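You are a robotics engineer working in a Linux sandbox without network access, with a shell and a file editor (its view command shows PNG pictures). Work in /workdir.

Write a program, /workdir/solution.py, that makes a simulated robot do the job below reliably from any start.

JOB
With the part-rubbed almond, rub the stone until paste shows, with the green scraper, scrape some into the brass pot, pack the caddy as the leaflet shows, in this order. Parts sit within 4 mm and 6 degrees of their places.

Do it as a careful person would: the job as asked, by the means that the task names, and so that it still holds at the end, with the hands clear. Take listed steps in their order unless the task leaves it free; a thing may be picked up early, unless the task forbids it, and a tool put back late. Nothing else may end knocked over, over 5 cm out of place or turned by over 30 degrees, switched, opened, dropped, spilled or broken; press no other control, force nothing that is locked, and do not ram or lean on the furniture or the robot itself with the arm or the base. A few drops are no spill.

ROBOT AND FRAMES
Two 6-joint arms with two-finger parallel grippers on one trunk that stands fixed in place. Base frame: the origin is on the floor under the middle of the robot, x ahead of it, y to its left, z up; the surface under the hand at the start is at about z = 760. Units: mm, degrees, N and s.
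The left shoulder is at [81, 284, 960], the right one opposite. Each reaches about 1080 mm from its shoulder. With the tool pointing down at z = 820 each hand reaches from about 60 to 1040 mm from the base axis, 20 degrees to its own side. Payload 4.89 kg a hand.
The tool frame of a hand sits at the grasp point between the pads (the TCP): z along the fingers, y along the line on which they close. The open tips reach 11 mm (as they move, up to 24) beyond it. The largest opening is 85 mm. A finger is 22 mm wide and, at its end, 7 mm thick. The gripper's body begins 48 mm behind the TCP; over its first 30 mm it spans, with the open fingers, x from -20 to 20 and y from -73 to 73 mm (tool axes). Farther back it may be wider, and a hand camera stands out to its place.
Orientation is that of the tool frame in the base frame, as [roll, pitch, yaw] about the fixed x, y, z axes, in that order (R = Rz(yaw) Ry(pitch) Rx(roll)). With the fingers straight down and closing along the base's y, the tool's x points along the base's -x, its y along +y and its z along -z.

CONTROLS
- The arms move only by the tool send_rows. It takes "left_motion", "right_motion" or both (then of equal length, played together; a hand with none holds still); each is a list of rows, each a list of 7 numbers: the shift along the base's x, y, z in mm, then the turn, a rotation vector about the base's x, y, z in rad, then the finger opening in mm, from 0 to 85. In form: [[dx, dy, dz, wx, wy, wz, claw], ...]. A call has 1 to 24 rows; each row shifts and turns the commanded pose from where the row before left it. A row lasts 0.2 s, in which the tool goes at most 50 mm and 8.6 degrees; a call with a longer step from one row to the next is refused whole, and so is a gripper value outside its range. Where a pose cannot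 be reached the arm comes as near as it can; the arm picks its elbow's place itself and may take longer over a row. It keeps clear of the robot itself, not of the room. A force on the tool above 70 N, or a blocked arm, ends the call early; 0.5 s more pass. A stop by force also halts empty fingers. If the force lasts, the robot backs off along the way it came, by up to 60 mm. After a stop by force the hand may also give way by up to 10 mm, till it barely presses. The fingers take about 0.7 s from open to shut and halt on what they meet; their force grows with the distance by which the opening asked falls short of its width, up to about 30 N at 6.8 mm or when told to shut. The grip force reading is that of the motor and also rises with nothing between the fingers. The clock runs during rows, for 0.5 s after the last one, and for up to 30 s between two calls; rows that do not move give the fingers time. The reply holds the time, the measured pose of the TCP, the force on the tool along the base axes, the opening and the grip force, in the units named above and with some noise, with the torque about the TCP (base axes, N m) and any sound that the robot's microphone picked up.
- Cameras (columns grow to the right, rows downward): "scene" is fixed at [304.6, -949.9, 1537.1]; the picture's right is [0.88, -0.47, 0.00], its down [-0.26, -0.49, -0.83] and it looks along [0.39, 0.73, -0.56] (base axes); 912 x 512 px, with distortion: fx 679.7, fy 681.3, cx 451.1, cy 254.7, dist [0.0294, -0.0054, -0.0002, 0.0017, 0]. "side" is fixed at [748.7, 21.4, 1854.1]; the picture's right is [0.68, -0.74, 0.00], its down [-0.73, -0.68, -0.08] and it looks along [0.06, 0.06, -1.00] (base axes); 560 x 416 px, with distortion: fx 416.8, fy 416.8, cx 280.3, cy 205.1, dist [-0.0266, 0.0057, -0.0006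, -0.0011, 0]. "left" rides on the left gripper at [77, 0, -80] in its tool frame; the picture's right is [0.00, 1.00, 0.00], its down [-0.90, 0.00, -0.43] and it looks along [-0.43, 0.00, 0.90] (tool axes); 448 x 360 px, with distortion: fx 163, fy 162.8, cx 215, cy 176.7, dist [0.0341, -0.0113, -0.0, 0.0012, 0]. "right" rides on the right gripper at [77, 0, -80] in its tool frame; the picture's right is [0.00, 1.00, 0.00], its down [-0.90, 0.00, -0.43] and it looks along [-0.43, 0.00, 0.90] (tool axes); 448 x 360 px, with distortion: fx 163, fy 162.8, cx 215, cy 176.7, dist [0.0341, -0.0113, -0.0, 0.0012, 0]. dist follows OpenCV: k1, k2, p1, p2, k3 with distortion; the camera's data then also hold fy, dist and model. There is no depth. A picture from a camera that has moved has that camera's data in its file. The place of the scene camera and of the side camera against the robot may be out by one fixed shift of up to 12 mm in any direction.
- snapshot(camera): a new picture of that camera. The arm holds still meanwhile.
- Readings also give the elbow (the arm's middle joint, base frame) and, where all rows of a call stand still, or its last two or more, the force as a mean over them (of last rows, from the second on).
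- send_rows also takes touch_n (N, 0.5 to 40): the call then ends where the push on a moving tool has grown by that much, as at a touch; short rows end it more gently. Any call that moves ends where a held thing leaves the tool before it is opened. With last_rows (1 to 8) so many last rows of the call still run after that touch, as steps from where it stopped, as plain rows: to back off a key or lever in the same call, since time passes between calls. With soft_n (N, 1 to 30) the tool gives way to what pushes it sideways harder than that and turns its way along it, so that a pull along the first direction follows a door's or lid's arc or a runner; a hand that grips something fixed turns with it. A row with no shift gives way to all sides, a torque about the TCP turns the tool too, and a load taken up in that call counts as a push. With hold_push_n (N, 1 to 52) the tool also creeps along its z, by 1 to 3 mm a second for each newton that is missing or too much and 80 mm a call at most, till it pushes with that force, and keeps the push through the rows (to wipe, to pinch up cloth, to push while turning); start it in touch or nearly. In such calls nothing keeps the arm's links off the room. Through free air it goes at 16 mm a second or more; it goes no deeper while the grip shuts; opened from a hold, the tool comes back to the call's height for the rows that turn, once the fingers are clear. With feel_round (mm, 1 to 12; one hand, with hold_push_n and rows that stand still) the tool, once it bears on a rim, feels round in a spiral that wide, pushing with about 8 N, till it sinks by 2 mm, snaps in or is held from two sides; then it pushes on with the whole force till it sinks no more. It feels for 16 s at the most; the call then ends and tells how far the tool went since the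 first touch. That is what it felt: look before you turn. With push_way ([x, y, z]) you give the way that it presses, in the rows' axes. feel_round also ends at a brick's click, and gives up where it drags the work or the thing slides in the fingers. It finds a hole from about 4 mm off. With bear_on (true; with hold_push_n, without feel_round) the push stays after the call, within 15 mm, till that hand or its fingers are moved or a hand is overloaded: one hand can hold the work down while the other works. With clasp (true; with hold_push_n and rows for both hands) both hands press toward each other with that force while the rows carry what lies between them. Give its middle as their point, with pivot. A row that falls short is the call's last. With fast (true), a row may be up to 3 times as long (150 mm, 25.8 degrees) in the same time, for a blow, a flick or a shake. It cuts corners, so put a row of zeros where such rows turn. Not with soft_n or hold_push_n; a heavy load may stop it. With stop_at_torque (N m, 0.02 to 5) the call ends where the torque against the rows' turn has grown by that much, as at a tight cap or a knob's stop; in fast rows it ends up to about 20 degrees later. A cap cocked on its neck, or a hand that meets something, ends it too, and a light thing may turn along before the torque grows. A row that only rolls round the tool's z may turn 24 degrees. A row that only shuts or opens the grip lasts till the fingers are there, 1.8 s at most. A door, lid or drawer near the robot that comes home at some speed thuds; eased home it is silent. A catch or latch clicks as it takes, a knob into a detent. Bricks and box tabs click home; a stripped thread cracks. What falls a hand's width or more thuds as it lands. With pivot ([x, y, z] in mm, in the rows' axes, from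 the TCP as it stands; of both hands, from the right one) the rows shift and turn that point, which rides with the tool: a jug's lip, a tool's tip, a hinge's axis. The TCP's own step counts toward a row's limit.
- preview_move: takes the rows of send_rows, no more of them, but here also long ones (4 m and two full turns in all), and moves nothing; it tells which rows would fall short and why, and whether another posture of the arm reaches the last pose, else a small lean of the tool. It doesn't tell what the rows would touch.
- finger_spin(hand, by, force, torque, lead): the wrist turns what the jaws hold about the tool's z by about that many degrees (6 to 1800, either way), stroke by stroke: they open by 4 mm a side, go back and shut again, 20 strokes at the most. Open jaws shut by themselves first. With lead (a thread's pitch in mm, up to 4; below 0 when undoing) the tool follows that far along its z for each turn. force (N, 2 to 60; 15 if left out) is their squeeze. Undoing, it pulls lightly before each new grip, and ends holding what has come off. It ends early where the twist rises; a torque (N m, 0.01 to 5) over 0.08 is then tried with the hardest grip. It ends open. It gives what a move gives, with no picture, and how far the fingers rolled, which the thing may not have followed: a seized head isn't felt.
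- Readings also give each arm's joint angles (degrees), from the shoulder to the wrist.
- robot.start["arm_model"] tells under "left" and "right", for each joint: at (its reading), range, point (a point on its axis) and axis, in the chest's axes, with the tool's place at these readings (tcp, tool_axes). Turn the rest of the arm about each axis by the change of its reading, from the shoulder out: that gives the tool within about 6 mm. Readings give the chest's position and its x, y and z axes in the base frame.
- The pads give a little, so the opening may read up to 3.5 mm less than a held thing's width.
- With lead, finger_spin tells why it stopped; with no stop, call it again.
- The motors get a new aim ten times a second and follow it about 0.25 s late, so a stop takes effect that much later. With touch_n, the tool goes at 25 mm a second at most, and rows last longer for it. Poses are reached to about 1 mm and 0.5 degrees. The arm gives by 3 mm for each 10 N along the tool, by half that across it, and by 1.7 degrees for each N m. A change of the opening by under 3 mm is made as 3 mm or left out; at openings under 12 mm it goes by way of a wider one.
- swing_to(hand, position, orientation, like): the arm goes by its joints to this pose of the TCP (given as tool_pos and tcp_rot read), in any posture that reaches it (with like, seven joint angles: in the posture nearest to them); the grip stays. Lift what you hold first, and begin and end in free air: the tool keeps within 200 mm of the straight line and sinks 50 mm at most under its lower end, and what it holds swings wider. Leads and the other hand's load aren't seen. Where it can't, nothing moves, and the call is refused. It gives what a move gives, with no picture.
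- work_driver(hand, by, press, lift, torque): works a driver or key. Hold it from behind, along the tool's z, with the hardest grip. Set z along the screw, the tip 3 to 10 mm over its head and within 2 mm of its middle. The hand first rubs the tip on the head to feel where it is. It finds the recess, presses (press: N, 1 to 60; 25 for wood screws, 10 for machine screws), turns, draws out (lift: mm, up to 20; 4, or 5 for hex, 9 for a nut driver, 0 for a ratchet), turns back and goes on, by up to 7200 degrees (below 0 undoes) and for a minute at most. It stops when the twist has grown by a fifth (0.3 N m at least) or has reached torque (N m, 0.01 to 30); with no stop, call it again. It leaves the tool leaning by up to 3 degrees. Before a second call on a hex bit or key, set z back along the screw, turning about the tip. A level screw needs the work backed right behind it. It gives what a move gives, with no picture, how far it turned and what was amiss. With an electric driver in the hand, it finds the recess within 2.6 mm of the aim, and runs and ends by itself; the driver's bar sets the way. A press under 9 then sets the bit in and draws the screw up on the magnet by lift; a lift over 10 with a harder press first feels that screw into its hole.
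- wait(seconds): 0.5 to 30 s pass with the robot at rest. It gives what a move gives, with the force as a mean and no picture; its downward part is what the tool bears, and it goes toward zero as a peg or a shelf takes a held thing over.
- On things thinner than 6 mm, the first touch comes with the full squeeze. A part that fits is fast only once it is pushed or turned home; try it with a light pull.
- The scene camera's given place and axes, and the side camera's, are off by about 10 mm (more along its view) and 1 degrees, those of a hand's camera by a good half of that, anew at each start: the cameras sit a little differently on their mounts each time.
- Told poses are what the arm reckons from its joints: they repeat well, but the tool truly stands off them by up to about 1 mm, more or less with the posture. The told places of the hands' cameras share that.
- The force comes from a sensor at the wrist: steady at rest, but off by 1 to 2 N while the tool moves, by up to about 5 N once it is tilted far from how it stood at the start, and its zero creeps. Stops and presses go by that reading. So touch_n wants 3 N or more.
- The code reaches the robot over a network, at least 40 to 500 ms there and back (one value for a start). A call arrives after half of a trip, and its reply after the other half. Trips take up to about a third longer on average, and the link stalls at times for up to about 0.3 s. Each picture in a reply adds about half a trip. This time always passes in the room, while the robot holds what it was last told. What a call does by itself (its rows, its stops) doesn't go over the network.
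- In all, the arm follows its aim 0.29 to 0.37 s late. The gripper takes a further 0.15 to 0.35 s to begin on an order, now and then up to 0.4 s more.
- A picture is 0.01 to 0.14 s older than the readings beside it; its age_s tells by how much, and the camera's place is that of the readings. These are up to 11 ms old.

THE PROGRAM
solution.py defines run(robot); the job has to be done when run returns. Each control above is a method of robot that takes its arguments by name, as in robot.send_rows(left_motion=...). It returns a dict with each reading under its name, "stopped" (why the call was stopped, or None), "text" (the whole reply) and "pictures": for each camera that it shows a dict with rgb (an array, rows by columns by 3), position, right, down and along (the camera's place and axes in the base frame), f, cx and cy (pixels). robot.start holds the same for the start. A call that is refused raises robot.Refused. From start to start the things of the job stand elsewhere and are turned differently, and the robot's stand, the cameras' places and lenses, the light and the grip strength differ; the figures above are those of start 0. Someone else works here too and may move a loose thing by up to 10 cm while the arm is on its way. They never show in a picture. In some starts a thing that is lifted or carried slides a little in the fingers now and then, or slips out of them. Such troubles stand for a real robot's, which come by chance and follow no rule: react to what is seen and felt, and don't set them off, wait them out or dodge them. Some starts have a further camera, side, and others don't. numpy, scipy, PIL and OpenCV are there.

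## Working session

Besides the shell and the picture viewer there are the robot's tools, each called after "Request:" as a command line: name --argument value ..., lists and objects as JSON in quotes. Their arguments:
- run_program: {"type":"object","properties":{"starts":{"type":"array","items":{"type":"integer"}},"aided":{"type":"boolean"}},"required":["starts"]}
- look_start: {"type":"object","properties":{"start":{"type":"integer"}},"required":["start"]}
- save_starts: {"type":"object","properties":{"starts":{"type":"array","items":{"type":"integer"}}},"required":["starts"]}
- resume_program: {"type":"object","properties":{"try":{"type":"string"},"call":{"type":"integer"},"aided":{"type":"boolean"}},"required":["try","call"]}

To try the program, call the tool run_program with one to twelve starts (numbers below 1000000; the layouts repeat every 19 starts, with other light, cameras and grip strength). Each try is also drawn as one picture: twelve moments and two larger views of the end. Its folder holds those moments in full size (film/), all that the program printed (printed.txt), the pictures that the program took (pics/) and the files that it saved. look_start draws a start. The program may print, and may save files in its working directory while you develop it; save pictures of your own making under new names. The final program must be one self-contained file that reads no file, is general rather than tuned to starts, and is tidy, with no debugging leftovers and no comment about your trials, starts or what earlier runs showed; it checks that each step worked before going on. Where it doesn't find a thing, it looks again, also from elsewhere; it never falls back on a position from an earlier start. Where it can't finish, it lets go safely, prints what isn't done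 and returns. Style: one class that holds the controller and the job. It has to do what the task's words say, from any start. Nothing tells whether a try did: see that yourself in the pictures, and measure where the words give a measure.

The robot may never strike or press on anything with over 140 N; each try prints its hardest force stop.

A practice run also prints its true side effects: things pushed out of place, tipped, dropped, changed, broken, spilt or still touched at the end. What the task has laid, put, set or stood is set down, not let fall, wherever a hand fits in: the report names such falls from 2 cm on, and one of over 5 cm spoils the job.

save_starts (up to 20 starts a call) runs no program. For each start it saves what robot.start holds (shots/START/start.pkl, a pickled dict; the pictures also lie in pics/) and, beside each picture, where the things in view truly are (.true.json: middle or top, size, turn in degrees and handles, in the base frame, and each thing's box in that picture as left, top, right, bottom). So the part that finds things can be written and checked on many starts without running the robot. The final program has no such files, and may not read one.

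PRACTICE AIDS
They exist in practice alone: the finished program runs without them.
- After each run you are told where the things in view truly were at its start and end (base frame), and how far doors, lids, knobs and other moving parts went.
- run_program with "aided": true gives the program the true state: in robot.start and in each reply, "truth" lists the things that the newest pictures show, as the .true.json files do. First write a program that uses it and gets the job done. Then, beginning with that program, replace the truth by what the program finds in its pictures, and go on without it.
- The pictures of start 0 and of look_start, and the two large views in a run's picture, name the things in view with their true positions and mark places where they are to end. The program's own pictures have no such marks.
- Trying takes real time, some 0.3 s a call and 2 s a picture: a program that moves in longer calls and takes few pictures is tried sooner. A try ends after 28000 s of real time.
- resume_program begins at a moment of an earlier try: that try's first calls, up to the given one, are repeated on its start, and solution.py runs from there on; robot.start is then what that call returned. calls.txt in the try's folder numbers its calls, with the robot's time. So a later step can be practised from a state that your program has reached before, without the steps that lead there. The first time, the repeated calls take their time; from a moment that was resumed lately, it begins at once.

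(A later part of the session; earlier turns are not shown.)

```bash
                yield self.wide_views[-1]
        yield self.snap("scene")

    def search(self, name, rough, near):
        """Looks closely where a thing was last seen, then wherever a wide picture hints at it."""
        def guesses():
            yield from [self.places[name]] if name in self.places else []
            for view in self.overviews():
                yield from (guess for guess in rough(view) if guess is not None)

        tried = []
        for guess in guesses():
            distance = np.linalg.norm(guess[:2, 3] - shoulder(self.nearer_hand(guess))[:2])
            if 330 < distance < 1090 and all(apart(guess, other) > 45 for other in tried):
                tried.append(guess)
                found = near(guess)
                if found is not None and apart(found, guess) > 30:
                    found = near(found)
                if found is not None:
                    self.places[name] = found
                    return found
        raise RuntimeError(f"the {name} is nowhere to be seen")

    def survey(self):
        self.locate_caddy()
        for hand in SIDE:
            self.calibrate(hand)

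    def locate_caddy(self):
        def near(guess):
            across = wrap(bearing(guess[:, 0]) + 90, 180)
            view = self.look(self.nearer_hand(guess), guess[:3, 3], across, 250)
            return find_caddy(view, level(guess[:2, 3], TABLE_Z), 300, 300, self.packed)

        return self.search("caddy", lambda view: [find_caddy(view, WORK_AREA, 360, 680, self.packed)], near)

    def calibrate(self, hand):
        """Finds how the hand's camera sits on its mount, from the caddy's lettering seen from four sides."""
        caddy = self.places["caddy"]
        across = wrap(bearing(caddy[:, 0]) + 90, 180)
        stands = ((across, 0), (across + 90, 60), (across + 25, 0), (across - 90, 60))
        views = [self.look(hand, caddy[:3, 3] - back * way(heading), heading) for heading, back in stands]
        told, mount, shift = [view.told for view in views], np.zeros(6), np.zeros(3)

        def misses(values):
            pose = caddy @ level(values[6:8], 0, values[8])
            return np.concatenate([values[:6] / [5, 5, 8, 0.6, 0.6, 0.6]]
                                  + [label_misses(remount(camera, values[:6]), seen, pose)
                                     for camera, seen in zip(told, labels)])

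        for rough in (True, False, False):
            labels = []
            for view in views:
                view.pose, pose = remount(view.told, mount), caddy @ level(shift[:2], 0, shift[2])
                if rough:
                    pose = fit(view, CADDY, pose, spans=(20, 10, 8))[0]
                labels.append(find_labels(view, pose, self.packed, 10 if rough else 5))
            solved = least_squares(misses, np.r_[mount, shift], loss="soft_l1")
            mount, shift = solved.x[:6], solved.x[6:]
        if sum(len(seen) >= 3 for seen in labels) < 3 or np.percentile(np.abs(solved.fun), 85) > 3:
            raise RuntimeError("the caddy's lettering does not agree between the pictures")
        self.mount[hand], self.places["caddy"] = mount, caddy @ level(shift[:2], 0, shift[2])

    def see_caddy(self, hand, name, heading, aside):
        """A near picture of a part's place; brings the caddy's pose up to date."""
        for _ in range(3):
            view = self.look(hand, self.slot(name)[:3, 3], heading, 165, aside)
            caddy = refine_caddy(view, self.places["caddy"], self.packed)
            if caddy is not None and apart(caddy, self.places["caddy"]) < 12:
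                self.places["caddy"] = caddy
                return view
            self.locate_caddy()
            aside = -aside
        raise RuntimeError("the caddy cannot be made out")

    def slot(self, name):
        x, y, z = PARTS[name].slot
        return self.places["caddy"] @ level((x, y), z)

    def locate(self, name, planner):
        """The exact pose of a loose part, seen by the hand that `planner` would take it with."""
        part = PARTS[name]

        def near(guess):
            hand, grip = planner(guess) or (self.nearer_hand(guess), tool_pose(np.zeros(3), 0))
            view = self.look(hand, guess[:3, 3], heading_and_tilt(hand, guess @ grip)[0], 175,
                             45 if self.held[hand] else 0)
            found = measure(view, part, level(guess[:2, 3], TABLE_Z), 110)
            if found is not None and part.period == 180:
                found = level(found[:2, 3], found[2, 3], wrap(bearing(found[:, 0]), 180))
            return found

        return self.search(name, lambda view: spot(view, part, WORK_AREA, 340, 660, 2.5), near)

    def locate_stone(self):
        """Finds the stone, and the almond on it."""
        def near(guess):
            hand = self.nearer_hand(guess)
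            view = self.look(hand, guess[:3, 3], outward(hand, guess[:3, 3]), 190, 60 if self.held[hand] else 0)
            stone = find_stone(view, guess, 200, 200)
            almond = None if stone is None else measure(view, ALMOND, stone, 50, (STONE_HUE,))
            self.places["almond"] = almond
            return None if almond is None else stone

        return self.search("stone", lambda view: [find_stone(view, WORK_AREA, 400, 660)], near)

    # -------------------------------------------------------------- taking and setting down

    def plan_grip(self, name, pose, goal=None, hands=tuple(SIDE), headings=(0, 180)):
        """The hand and grip, as upright and easy as can be, that reach a part and its goal; or None."""
        part, options = PARTS[name], []
        ends = [pose] if goal is None else [pose, goal if part.period else frame(pose[:3, :3], goal[:3, 3])]
        for lean in (0, 8, -8, 16, -16):
            tips = (part.hold, 0, part.tips + 11 * abs(np.sin(np.radians(lean))))
            for hand in hands:
                for heading in headings if part.period else range(0, 360, 15):
                    grip = tool_pose(tips, heading, lean, (0, 0, tip_length(part.width)))
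                    poses = [raised(end @ grip, height) for end in ends for height in (0, 70)]
                    if reaches(hand, *poses):
                        twist = max(abs(heading_and_tilt(hand, each)[0]) for each in poses)
                        stretch = max(np.linalg.norm(arm_plane(hand, each)[2]) for each in poses)
                        options.append((stretch + 0.5 * twist + 40 * abs(lean), hand, grip))
        return min(options, key=lambda option: option[0])[1:] if options else None

    def pick(self, name, planner):
        """Takes a part from where it lies and tells which hand has it."""
        part = PARTS[name]
        pose = self.locate(name, planner)
        plan = planner(pose)
        if plan is None:
            raise RuntimeError(f"the {name} lies out of reach")
        hand, grip = plan
        over = raised(pose @ grip, part.height - part.tips + 8)
        self.travel(hand, over, part.width + 14)
        self.settle(hand, over)
        if self.feel(hand, pose @ grip, 4) and self.pose(hand)[2, 3] > (pose @ grip)[2, 3] + 2.5:
            raise RuntimeError(f"the fingers met something above the {name}")
        self.grip(hand, 0)
        if abs(self.gap(hand) - part.width) > 4:
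            self.grip(hand, part.width + 14)
            raise RuntimeError(f"the fingers did not close on the {name}")
        lying = np.linalg.inv(self.pose(hand)) @ pose
        inside = np.linalg.inv(grip)
        inside[[0, 2], 3] = lying[[0, 2], 3]
        self.held[hand] = (name, np.linalg.inv(inside))
        return hand

    def lower(self, hand, goal, rise):
        """Lowers the held part from `rise` above the goal until it bears; tells how high above it that is."""
        pose = goal @ self.held[hand][1]
        self.settle(hand, raised(pose, rise))
        self.feel(hand, raised(self.pose(hand), -rise - 6))
        return self.pose(hand)[2, 3] - pose[2, 3]

    def let_go(self, hand):
        (name, grip), self.held[hand] = self.held[hand], None
        lying = self.pose(hand) @ np.linalg.inv(grip)
        self.places[name] = level(lying[:2, 3], lying[2, 3], bearing(lying[:, 0]))
        self.grip(hand, PARTS[name].width + 9)
        self.move(hand, raised(self.pose(hand), 30), pace=10)

    def set_down(self, hand):
        """Lays the held part back on the table."""
        name, grip = self.held[hand]
        goal = level(self.places[name][:2, 3], TABLE_Z, bearing(self.places[name][:, 0]))
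        self.travel(hand, raised(goal @ grip, 25))
        self.lower(hand, goal, 25)
        self.let_go(hand)

    # -------------------------------------------------------------- rubbing

    def steady(self, hand, working, gap):
        """Holds the stone down with the fingertips, as far as can be from the other hand's poses."""
        stone, options = self.places["stone"][:3, 3], []
        busy = [hand_balls(pose, gap) for pose in working] + [(self.places["almond"][None, :3, 3], np.array([8.0]))]
        for place in range(60, 181, 10):
            for side in range(80, 161, 10):
                pose = tool_pose(stone + 39 * way(place * SIDE[hand]), side * SIDE[hand] + 180, 39, (11, 0, 24.3))
                if reaches(hand, pose, raised(pose, 60)):
                    room = min(clearance(hand_balls(pose, 14), balls) for balls in busy)
                    options.append((room - 0.02 * abs(place - side), pose))
        if not options:
            raise RuntimeError("the stone lies out of reach")
        pose = max(options, key=lambda option: option[0])[1]
        self.cross(hand, raised(pose, 14), 14)
        if not self.feel(hand, raised(pose, -6)) or abs(self.pose(hand)[2, 3] - pose[2, 3]) > 4:
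            raise RuntimeError("the fingertips did not come down on the stone")
        self.send(hand, [np.zeros(6)] * 6, hold_push_n=11, push_way=[0, 0, -1], bear_on=True)
        self.steadying = hand

    @staticmethod
    def plan_nest(hand, almond):
        """The least lean, along the almond, with which this hand can rub; None if it cannot."""
        for lean in (0, 9, 12, 15, 18, 21, 24, 27, 30):
            pose = Job.nest(hand, almond, lean)
            if reaches(hand, raised(pose, 55), *(moved(pose, side * 22 * pose[:3, 1]) for side in (-1, 1))):
                return lean
        return None

    @staticmethod
    def nest(hand, almond, lean):
        """The pose in which the almond sits between the fingertips: at their middle, or at their low corners."""
        ahead = outward(hand, almond[:3, 3])
        heading = ahead + wrap(bearing(almond[:, 0]) - ahead, 180)
        return tool_pose(almond[:3, 3] + [0, 0, 2.5], heading, lean, (11.5 if lean else 2, 0, 24.2))

    def see_almond(self, hand, lean):
        self.move(hand, raised(self.nest(hand, self.places["almond"], lean), 40), pace=20)
        almond = measure(self.snap(hand), ALMOND, level(self.places["almond"][:2, 3], STONE_Z), 40, (STONE_HUE,))
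        if almond is None or apart(almond, self.places["stone"]) > 55:
            raise RuntimeError("the almond is not where it was")
        self.places["almond"] = almond
        return almond

    def rub(self):
        """Rubs in bouts; a bout counts if the almond bore the push and went along with the fingers."""
        stone = self.locate_stone()
        almond = self.places["almond"]
        leans = {hand: self.plan_nest(hand, almond) for hand in ("right", "left")}
        hand = min(leans, key=lambda hand: 99 if leans[hand] is None else leans[hand])
        lean = leans[hand]
        if lean is None:
            raise RuntimeError("the almond lies out of reach")
        if self.rubbed_at is None:
            off = almond[:3, 3] - stone[:3, 3]
            self.rubbed_at = off * min(1, 16 / np.linalg.norm(off))
        middle = stone[:3, 3] + self.rubbed_at
        nest = self.nest(hand, frame(almond[:3, :3], middle), lean)
        working = [self.nest(hand, almond, lean)] + [moved(nest, side * 20 * nest[:3, 1]) for side in (-1, 1)]
        self.travel(hand, raised(moved(working[0], -90 * way(outward(hand, middle))), 70), NEST_GAP + 8)
        self.steady(OTHER[hand], working, NEST_GAP)
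        self.move(hand, raised(working[0], 45))
        almond = self.see_almond(hand, lean)
        floor = self.feel_stone(hand, self.nest(hand, almond, lean))
        for bout in range(self.bouts_left + 5):
            end = middle + (-1) ** bout * 4 * nest[:3, 1]
            bore = self.drag_almond(hand, lean, floor, end, 3)
            self.bouts_left -= bore and apart(self.see_almond(hand, lean), level(end, STONE_Z)) < 5
            if not bore:
                self.see_almond(hand, lean)
            if self.bouts_left <= 0:
                break
        else:
            raise RuntimeError("the almond does not stay between the fingertips")
        self.park(OTHER[hand])
        ends = [middle + side * 33 * nest[:3, 1] for side in (-1, 1)]
        ends = [end for end in ends if reaches(hand, moved(nest, end - middle))] or ends
        self.see_almond(hand, lean)
        self.drag_almond(hand, lean, floor, min(ends, key=lambda end: np.linalg.norm(end - stone[:3, 3])), 0)

    def feel_stone(self, hand, nest):
        """The height of the TCP at which the fingertips touch the stone beside the almond."""
        beside = moved(nest, -30 * way(heading_and_tilt(hand, nest)[0]))
        if self.steadying and clearance(hand_balls(beside, NEST_GAP), hand_balls(self.pose(self.steadying), 14)) < 5:
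            beside = moved(nest, 24 * SIDE[hand] * nest[:3, 1])
        self.claw[hand] = NEST_GAP
        self.move(hand, raised(beside, 25), raised(beside, 7), pace=12)
        if not self.feel(hand, raised(beside, -8), 1.5) or abs(self.pose(hand)[2, 3] - nest[2, 3] + 2.5) > 2.5:
            raise RuntimeError("the stone's face is not where it should be")
        floor = self.pose(hand)[2, 3]
        self.move(hand, raised(beside, 15), pace=12)
        return floor

    def drag_almond(self, hand, lean, floor, end, calls):
        """Presses the almond on the stone, rubs it to and fro for some calls and leaves it at `end`.
        Tells whether it was felt to bear the push."""
        almond = self.places["almond"]
        nest = self.nest(hand, almond, lean)
        self.claw[hand] = NEST_GAP
        self.move(hand, raised(nest, 15), raised(nest, 8), pace=8)
        self.grip(hand, NEST_GAP, 3)
        self.settle(hand, raised(nest, 8))
        free = self.push(hand)
        self.feel(hand, raised(self.pose(hand), floor + 0.8 - self.pose(hand)[2, 3]), 1.5)
        pushes, to_go = [], end - almond[:3, 3]
        swings = np.diff(RUB_SWING * np.sin(np.linspace(0, 8 * np.pi, 25)))

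        def press(gain):
            deeper = gain * np.clip(RUB_FORCE - self.push(hand) + free, -3, 4)
            return np.array([0, 0, max(-deeper, floor + 1.2 - self.pose(hand)[2, 3])])

        self.send(hand, [press(0.3), np.zeros(3)] + [to_go / 8] * 8)
        for _ in range(calls):
            steps = np.outer(swings, nest[:3, 1])
            steps[0] += press(0.15)
            if self.send(hand, steps):
                break
            pushes.append(np.linalg.norm(np.array(self.readings[hand + "_wrist_force"]) - [0, 0, free]))
        self.grip(hand, NEST_GAP + 8)
        self.move(hand, raised(self.pose(hand), 12), pace=12)
        self.places["almond"] = moved(almond, to_go)
        return len(pushes) == calls > 0 and np.mean(pushes) > 1.5

    # -------------------------------------------------------------- scraping

    def fill_pot(self):
        if self.bouts_left > 0:
            self.rub()
        self.locate("pot", lambda pose: self.plan_grip("pot", pose, hands=("right",)))
        hand = self.pick("scraper", lambda pose: self.plan_grip("scraper", pose, hands=("right",), headings=(180,)))
        for lanes in ((0,), (-13, 13)):
            self.scrape(hand, lanes)
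            self.snap(hand)
            self.wipe_into_pot(hand)
        self.locate("pot", lambda pose: (hand, tool_pose(np.zeros(3), 0)))
        self.set_down(hand)

    def blade_pose(self, hand, point, heading, slope):
        """The pose that sets the blade's edge on a point, the handle rising by `slope` toward `heading`."""
        inside = np.linalg.inv(self.held[hand][1])
        return tool_pose(point, heading, slope - np.degrees(np.arcsin(inside[2, 0])), apply(inside, BLADE_EDGE))

    def scrape(self, hand, lanes):
        """Pushes the blade's edge over the rubbed patch, lane by lane, keeping clear of the almond."""
        stone = self.locate_stone()
        middle, almond = stone[:3, 3] + self.rubbed_at, self.places["almond"]
        heading = outward(hand, middle)
        ahead, across = way(heading), way(heading + 90)
        slope = next((slope for slope in (38, 44, 50) if
                      reaches(hand, raised(self.blade_pose(hand, middle + 24 * ahead, heading, slope), 10))), 55)
        body = apply(almond, ALMOND.solids[0]) - middle
        strokes = []
        for lane in lanes:
            in_lane = (body @ ahead)[np.abs(body @ across - lane) < 13]
            first, last = min([22, *(in_lane[in_lane > 0] - 7)]), max([-24, *(in_lane[in_lane <= 0] + 4)])
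            poses = [self.blade_pose(hand, middle + lane * across + run * ahead, heading, slope)
                     for run in np.arange(first, last, -2)]
            poses = [pose for pose in poses if reaches(hand, pose)]
            if len(poses) > 5:
                strokes.append((poses[0], poses[-1]))
        if not strokes:
            raise RuntimeError("the blade cannot get at the rubbed patch")
        self.travel(hand, raised(moved(strokes[0][0], -90 * ahead), 60))
        self.steady(OTHER[hand], [pose for stroke in strokes for pose in stroke], PARTS["scraper"].width)
        for first, last in strokes:
            self.move(hand, raised(first, 16), raised(first, 7), pace=20)
            if not self.feel(hand, raised(first, -10), 1.5):
                raise RuntimeError("the blade did not meet the stone")
            self.send(hand, [[0, 0, -0.8]] + [(last - first)[:3, 3] / 10] * 10)
            self.move(hand, raised(self.pose(hand), 16), pace=12)
        self.move(hand, raised(self.pose(hand), 25))
        self.park(OTHER[hand])

    def wipe_into_pot(self, hand):
        """Draws the blade's edge backward over the pot's floor."""
        pot = self.locate("pot", lambda pose: (hand, tool_pose(np.zeros(3), 0)))
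        heading = outward(hand, pot[:3, 3]) - 15
        ahead = way(heading)
        floor = np.array([pot[0, 3], pot[1, 3], POT_FLOOR_Z])
        start = self.blade_pose(hand, floor - 11 * ahead, heading, 58)
        self.travel(hand, raised(start, 40))
        self.move(hand, raised(start, 28))
        for _ in range(4):
            self.feel(hand, raised(start, -8), 2.5)
            if abs(self.pose(hand)[2, 3] - start[2, 3]) > 7:
                raise RuntimeError("the blade did not meet the pot's floor")
            self.send(hand, [[0, 0, -0.8]] + [2 * ahead] * 7 + [np.zeros(3), [0, 0, 4], [0, 0, 4], np.zeros(3)])
            self.move(hand, raised(start, 8), pace=8)
        self.move(hand, raised(start, 42), pace=15)
        self.snap(hand)

    # -------------------------------------------------------------- packing

    def pack(self, name):
        part = PARTS[name]
        hand = self.pick(name, lambda pose: self.plan_grip(name, pose, self.slot(name)))
        grip = self.held[hand][1]
        turned = self.places[name][:3, :3]
        self.snap(hand)

        def goal():
            return self.slot(name) if part.period else frame(turned, self.slot(name)[:3, 3])

        self.see_caddy(hand, name, heading_and_tilt(hand, goal() @ grip)[0], 30 if part.radius > 30 else 0)
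        self.travel(hand, raised(goal() @ grip, part.wall + 8))
        high = self.lower(hand, goal(), part.wall + 8)
        print(name, "high", round(high, 1))
        self.let_go(hand)
        self.packed.append(name)
        self.see_caddy(hand, name, heading_and_tilt(hand, self.pose(hand))[0], 0)


def run(robot):
    Job(robot).run()
E
cat > z_dbg.py <<'E'


import pickle as _pk
NM={'pot':'brass pot','lid':'pot lid','nutmeg':'nutmeg','turmeric':'turmeric root','sandalwood':'sandalwood stick','scraper':'green scraper','spatula':'face-pack spatula','caddy':'teak caddy','stone':'rubbing stone','almond':'part-rubbed almond'}
np.set_printoptions(precision=1,suppress=True,linewidth=200)
_log=open('log.txt','w')
def LOG(*a): print(*a,file=_log,flush=True)
class Spy:
    def __init__(s,r):
        s.r=r; s.start=r.start; s.Refused=r.Refused; s.T={}; s.n=0; s.clock=0; s.note(r.start)
    def note(s,r):
        tr=r.get('truth'); s.clock=r.get('clock',s.clock)
        if tr:
            for t in (tr['things'] if isinstance(tr,dict) else tr): s.T[t['name']]=t
        return r
    def send_rows(s,**k):
        s.n+=1; r=s.note(s.r.send_rows(**k))
        odd=[x for x in r if 'reach' in x]
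        if odd or (r['stopped'] and 'as much as' not in r['stopped']): LOG('  !!',s.n,odd,r['stopped'])
        if getattr(s,'verbose',0):
            h='left' if 'left_motion' in k else 'right'; LOG('    ',s.n,r[h+'_tool_pos'],r[h+'_wrist_force'],r[h+'_finger_gap'],r[h+'_gripper_force'],'touch' if r['stopped'] else '')
        return r
    def snapshot(s,camera):
        import sys
        s.n+=1; r=s.note(s.r.snapshot(camera=camera)); j=s.job
        names=[]; f=sys._getframe(2)
        while f: names.append(f.f_code.co_name); f=f.f_back
        tag=[n for n in names if n not in('look','near','search','w','<listcomp>','guesses','snap')][0]
        p=dict(r['pictures'][camera]); p.update(truth=dict(s.T),mount=j.mount.get(camera),places=dict(j.places),held=j.held.get(camera),packed=list(j.packed),tool=j.pose(camera) if camera in SIDE else None,hand=camera)
        _pk.dump(p,open(f'v{s.n:03d}_{tag}.pkl','wb'))
        return r
def _wrap(name):
    f=getattr(Job,name)
    def w(s,*a,**k):
        R=s.robot; v=getattr(R,'verbose',0)
        if name in('rub','fill_pot','pack','scrape','wipe_into_pot','set_down','steady','pick'): LOG(f'[{R.n} t{R.clock:.0f}]',name,[x for x in a if isinstance(x,(str,tuple))])
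        if name in('rub','fill_pot','pack'): _pk.dump({x:y for x,y in s.__dict__.items() if x not in('robot','readings','wide_views')},open(f's{R.n:03d}.pkl','wb'))
        if name in('drag_almond','scrape','wipe_into_pot','lower'): R.verbose=1
        def rel(n,P,t=None):
            t=R.T.get(NM[n]); 
            if t is None or P is None: return 'n/a'
            return f"{n} off {apply(np.linalg.inv(P),t['centre'])[:2]} yaw {wrap(t['yaw']-bearing(P[:,0])):.1f} foot {t['foot_top_z'][0]-P[2,3]:.1f} tilt {t['tilt']}"
        if name in('lower','scrape','wipe_into_pot'): n,g=s.held[a[0]]; LOG('  in hand',rel(n,s.pose(a[0])@np.linalg.inv(g)))
        try: r=f(s,*a,**k)
        except RuntimeError as e:
            if name in('rub','fill_pot','pack','survey'): LOG('  FAIL',R.n,e)
            raise
        finally: R.verbose=v
        if name=='search': LOG('  found',R.n,rel(a[0],r), rel('almond',s.places['almond']) if a[0]=='stone' else '')
        if name=='see_almond': LOG('  ',rel('almond',r),'left',s.bouts_left)
        if name=='calibrate': LOG('  mount',a[0],s.mount[a[0]],rel('caddy',s.places['caddy']))
        if name=='see_caddy': LOG('  ',R.n,rel('caddy',s.places['caddy']))
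        if name=='lower': LOG('  high %.1f'%r)
        if name=='pack' and 'teak caddy' in R.T:
            c=R.T['teak caddy']; x,y,z=PARTS[a[0]].slot; LOG('  PACKED',rel(a[0],level(c['centre'],760,c['yaw'])@level((x,y),z)))
        return r
    setattr(Job,name,w)
for _n in 'survey rub fill_pot pack scrape wipe_into_pot set_down steady pick search see_almond calibrate see_caddy lower drag_almond'.split(): _wrap(_n)
def run(robot):
    spy=Spy(robot); spy.job=job=Job(spy); job.run()
E
cd ..; cat > mk.sh <<'E'
cd /workdir; cat src/a_base.py src/b_job.py "$@" > solution.py; python3 -m py_compile solution.py
E
sh mk.sh; cat > tmp/t3.py <<'E'
import sys,json,pickle; sys.path.insert(0,'.')
from solution import *
np.set_printoptions(precision=0,suppress=True,linewidth=200)
NM={'pot':'brass pot','lid':'pot lid','nutmeg':'nutmeg','turmeric':'turmeric root','sandalwood':'sandalwood stick','scraper':'green scraper','spatula':'face-pack spatula','caddy':'teak caddy','stone':'rubbing stone','almond':'part-rubbed almond'}
class Stop(Exception): pass
for i in range(19):
    T={}
    for cam in ('side','right','left','scene'):
        for t in json.load(open(f'shots/{i}/pics/000_{cam}.true.json'))['things']: T[t['name']]=t
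    j=Job.__new__(Job); j.places={n:level(T[m]['centre'],775.2 if n in('stone','almond') else 760,T[m]['yaw']) for n,m in NM.items()}; j.held={'left':None,'right':None}
    al=j.places['almond']; st=j.places['stone']; le={h:j.plan_nest(h,al) for h in('right','left')}; h=min(le,key=lambda h:99 if le[h] is None else le[h]); n=j.nest(h,al,le[h])
    out=[]
    def cross(hand,p,o): out.append(raised(p,-14)); raise Stop
    j.cross=cross; W=[n]+[moved(n,s*20*n[:3,1]) for s in(-1,1)]
    def rep(W,g): p=out[-1]; return 'pl%.0f sd%.0f room %.0f'%(bearing(apply(p,[11,0,24.3])-st[:3,3]),bearing(-p[:3,2]),min(clearance(hand_balls(p,14),hand_balls(w,g)) for w in W))
    try: j.steady(OTHER[h],W,9)
    except Stop: pass
    s=f'{i} {h[0]}{le[h]} {rep(W,9)} |'
    hand,g=j.plan_grip('scraper',j.places['scraper'],hands=('right',),headings=(180,)); j.held['right']=('scraper',g); s+=' a%.0f'%np.degrees(np.arcsin(np.linalg.inv(g)[2,0]))
    j.rubbed_at=al[:3,3]-st[:3,3]; j.locate_stone=lambda:st; j.travel=lambda *a:None; j.places['almond']=moved(al,33*n[:3,1])
    def steady(hand,W,g):
        global s
        s+=' sl%.0f '%np.degrees(np.arccos(-W[0][2,2]))+str([(round((apply(p@np.linalg.inv(j.held['right'][1]),BLADE_EDGE)-al[:3,3])@way(outward('right',al[:3,3])))) for p in W])
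        try: Job.steady(j,hand,W,g)
        finally: s+=rep(W,14)
    j.steady=steady
    try: j.scrape('right',(0,-13,13))
    except Stop: pass
    for nme in PARTS:
        p=j.plan_grip(nme,j.places[nme],j.slot(nme)); s+=' '+('None' if p is None else p[0][0]+'%.0f'%np.degrees(np.arccos(-p[1][2,2])))
    print(s)
E
python3 tmp/t3.py
```

```text
0 l18 pl-110 sd-120 room -22 | a8 sl47 [18, -22, 18, -22, 7, -23]pl130 sd90 room 14 r0 r0 l0 l0 l0 l0 r0
1 l27 pl-130 sd-120 room -24 | a-0 sl50 [21, -23, 22, -22, 9, -23]pl120 sd100 room 13 r0 r0 l0 l0 l0 l0 r0
2 r9 pl100 sd130 room 3 | a-0 sl38 [22, -22, 22, -22, 2, -22]pl130 sd120 room 8 r0 r0 l0 l0 l0 r0 r0
3 r9 pl60 sd90 room -18 | a-0 sl38 [20, -22, 21, -23, 20, -22]pl90 sd90 room 3 r0 r0 l0 l0 l0 l0 r0
4 r9 pl90 sd110 room 4 | a-0 sl38 [22, -22, 22, -22, 7, -23]pl120 sd120 room 10 r0 r0 l0 l0 l0 l0 r0
5 r0 pl90 sd100 room -22 | a-0 sl38 [19, -23, 22, -22, 19, -23]pl110 sd110 room 5 r0 r0 l0 l0 r0 r0 r0
6 r0 pl110 sd100 room -1 | a-0 sl38 [22, -22, 22, -22, 7, -23]pl110 sd110 room 8 r0 r0 r0 r0 l0 r0 r0
7 r0 pl130 sd130 room -31 | a-0 sl38 [18, -22, 22, -22, 15, -23]pl120 sd120 room -0 r0 r0 l0 l0 r0 r0 r0
8 l18 pl-60 sd-100 room -14 | a-0 sl38 [18, -22, 22, -22, 15, -23]pl130 sd120 room 6 r0 r0 l0 l0 l0 l0 r0
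9 l21 pl-70 sd-100 room -4 | a-0 sl38 [18, -22, 22, -22, 18, -22]pl120 sd110 room 4 r0 r0 l0 l0 l0 l0 r0
10 r0 pl80 sd80 room 4 | a-0 sl38 [18, -22, 22, -22, 15, -23]pl120 sd110 room 7 r0 r0 l0 l0 l0 l0 r0
11 l0 pl-110 sd-120 room -16 | a-0 sl38 [22, -22, 22, -22, 3, -23]pl130 sd130 room 8 r0 r0 l0 l0 l0 l0 r0
12 r0 pl90 sd90 room 4 | a-0 sl38 [20, -22, 22, -22, 10, -24]pl90 sd90 room 8 r0 r0 r0 r0 r0 r0 r0
13 r0 pl70 sd90 room 1 | a-0 sl38 [18, -22, 22, -22, 16, -22]pl90 sd90 room 6 r0 r0 l0 l0 l0 r0 r0
14 l24 pl-80 sd-100 room -3 | a-0 sl38 [20, -24, 20, -24, 20, -24]pl120 sd120 room 1 r0 r0 l0 l0 l0 l0 r0
15 r0 pl70 sd90 room 4 | a-0 sl38 [18, -22, 22, -22, 16, -22]pl120 sd120 room 6 r0 r0 l0 l0 l0 l0 r0
16 l21 pl-70 sd-100 room -5 | a-0 sl38 [18, -22, 22, -22, 17, -23]pl110 sd110 room 6 r0 r0 l0 l0 l0 l0 r0
17 r0 pl80 sd100 room 3 | a16 sl22 [21, -23, 22, -22, 9, -23]pl150 sd140 room 11 r0 r0 r0 r0 r0 r0 r0
18 r0 pl80 sd100 room -1 | a-0 sl38 [19, -23, 22, -22, 11, -23]pl110 sd110 room 7 r0 r0 l8 l0 l0 r0 r0
```

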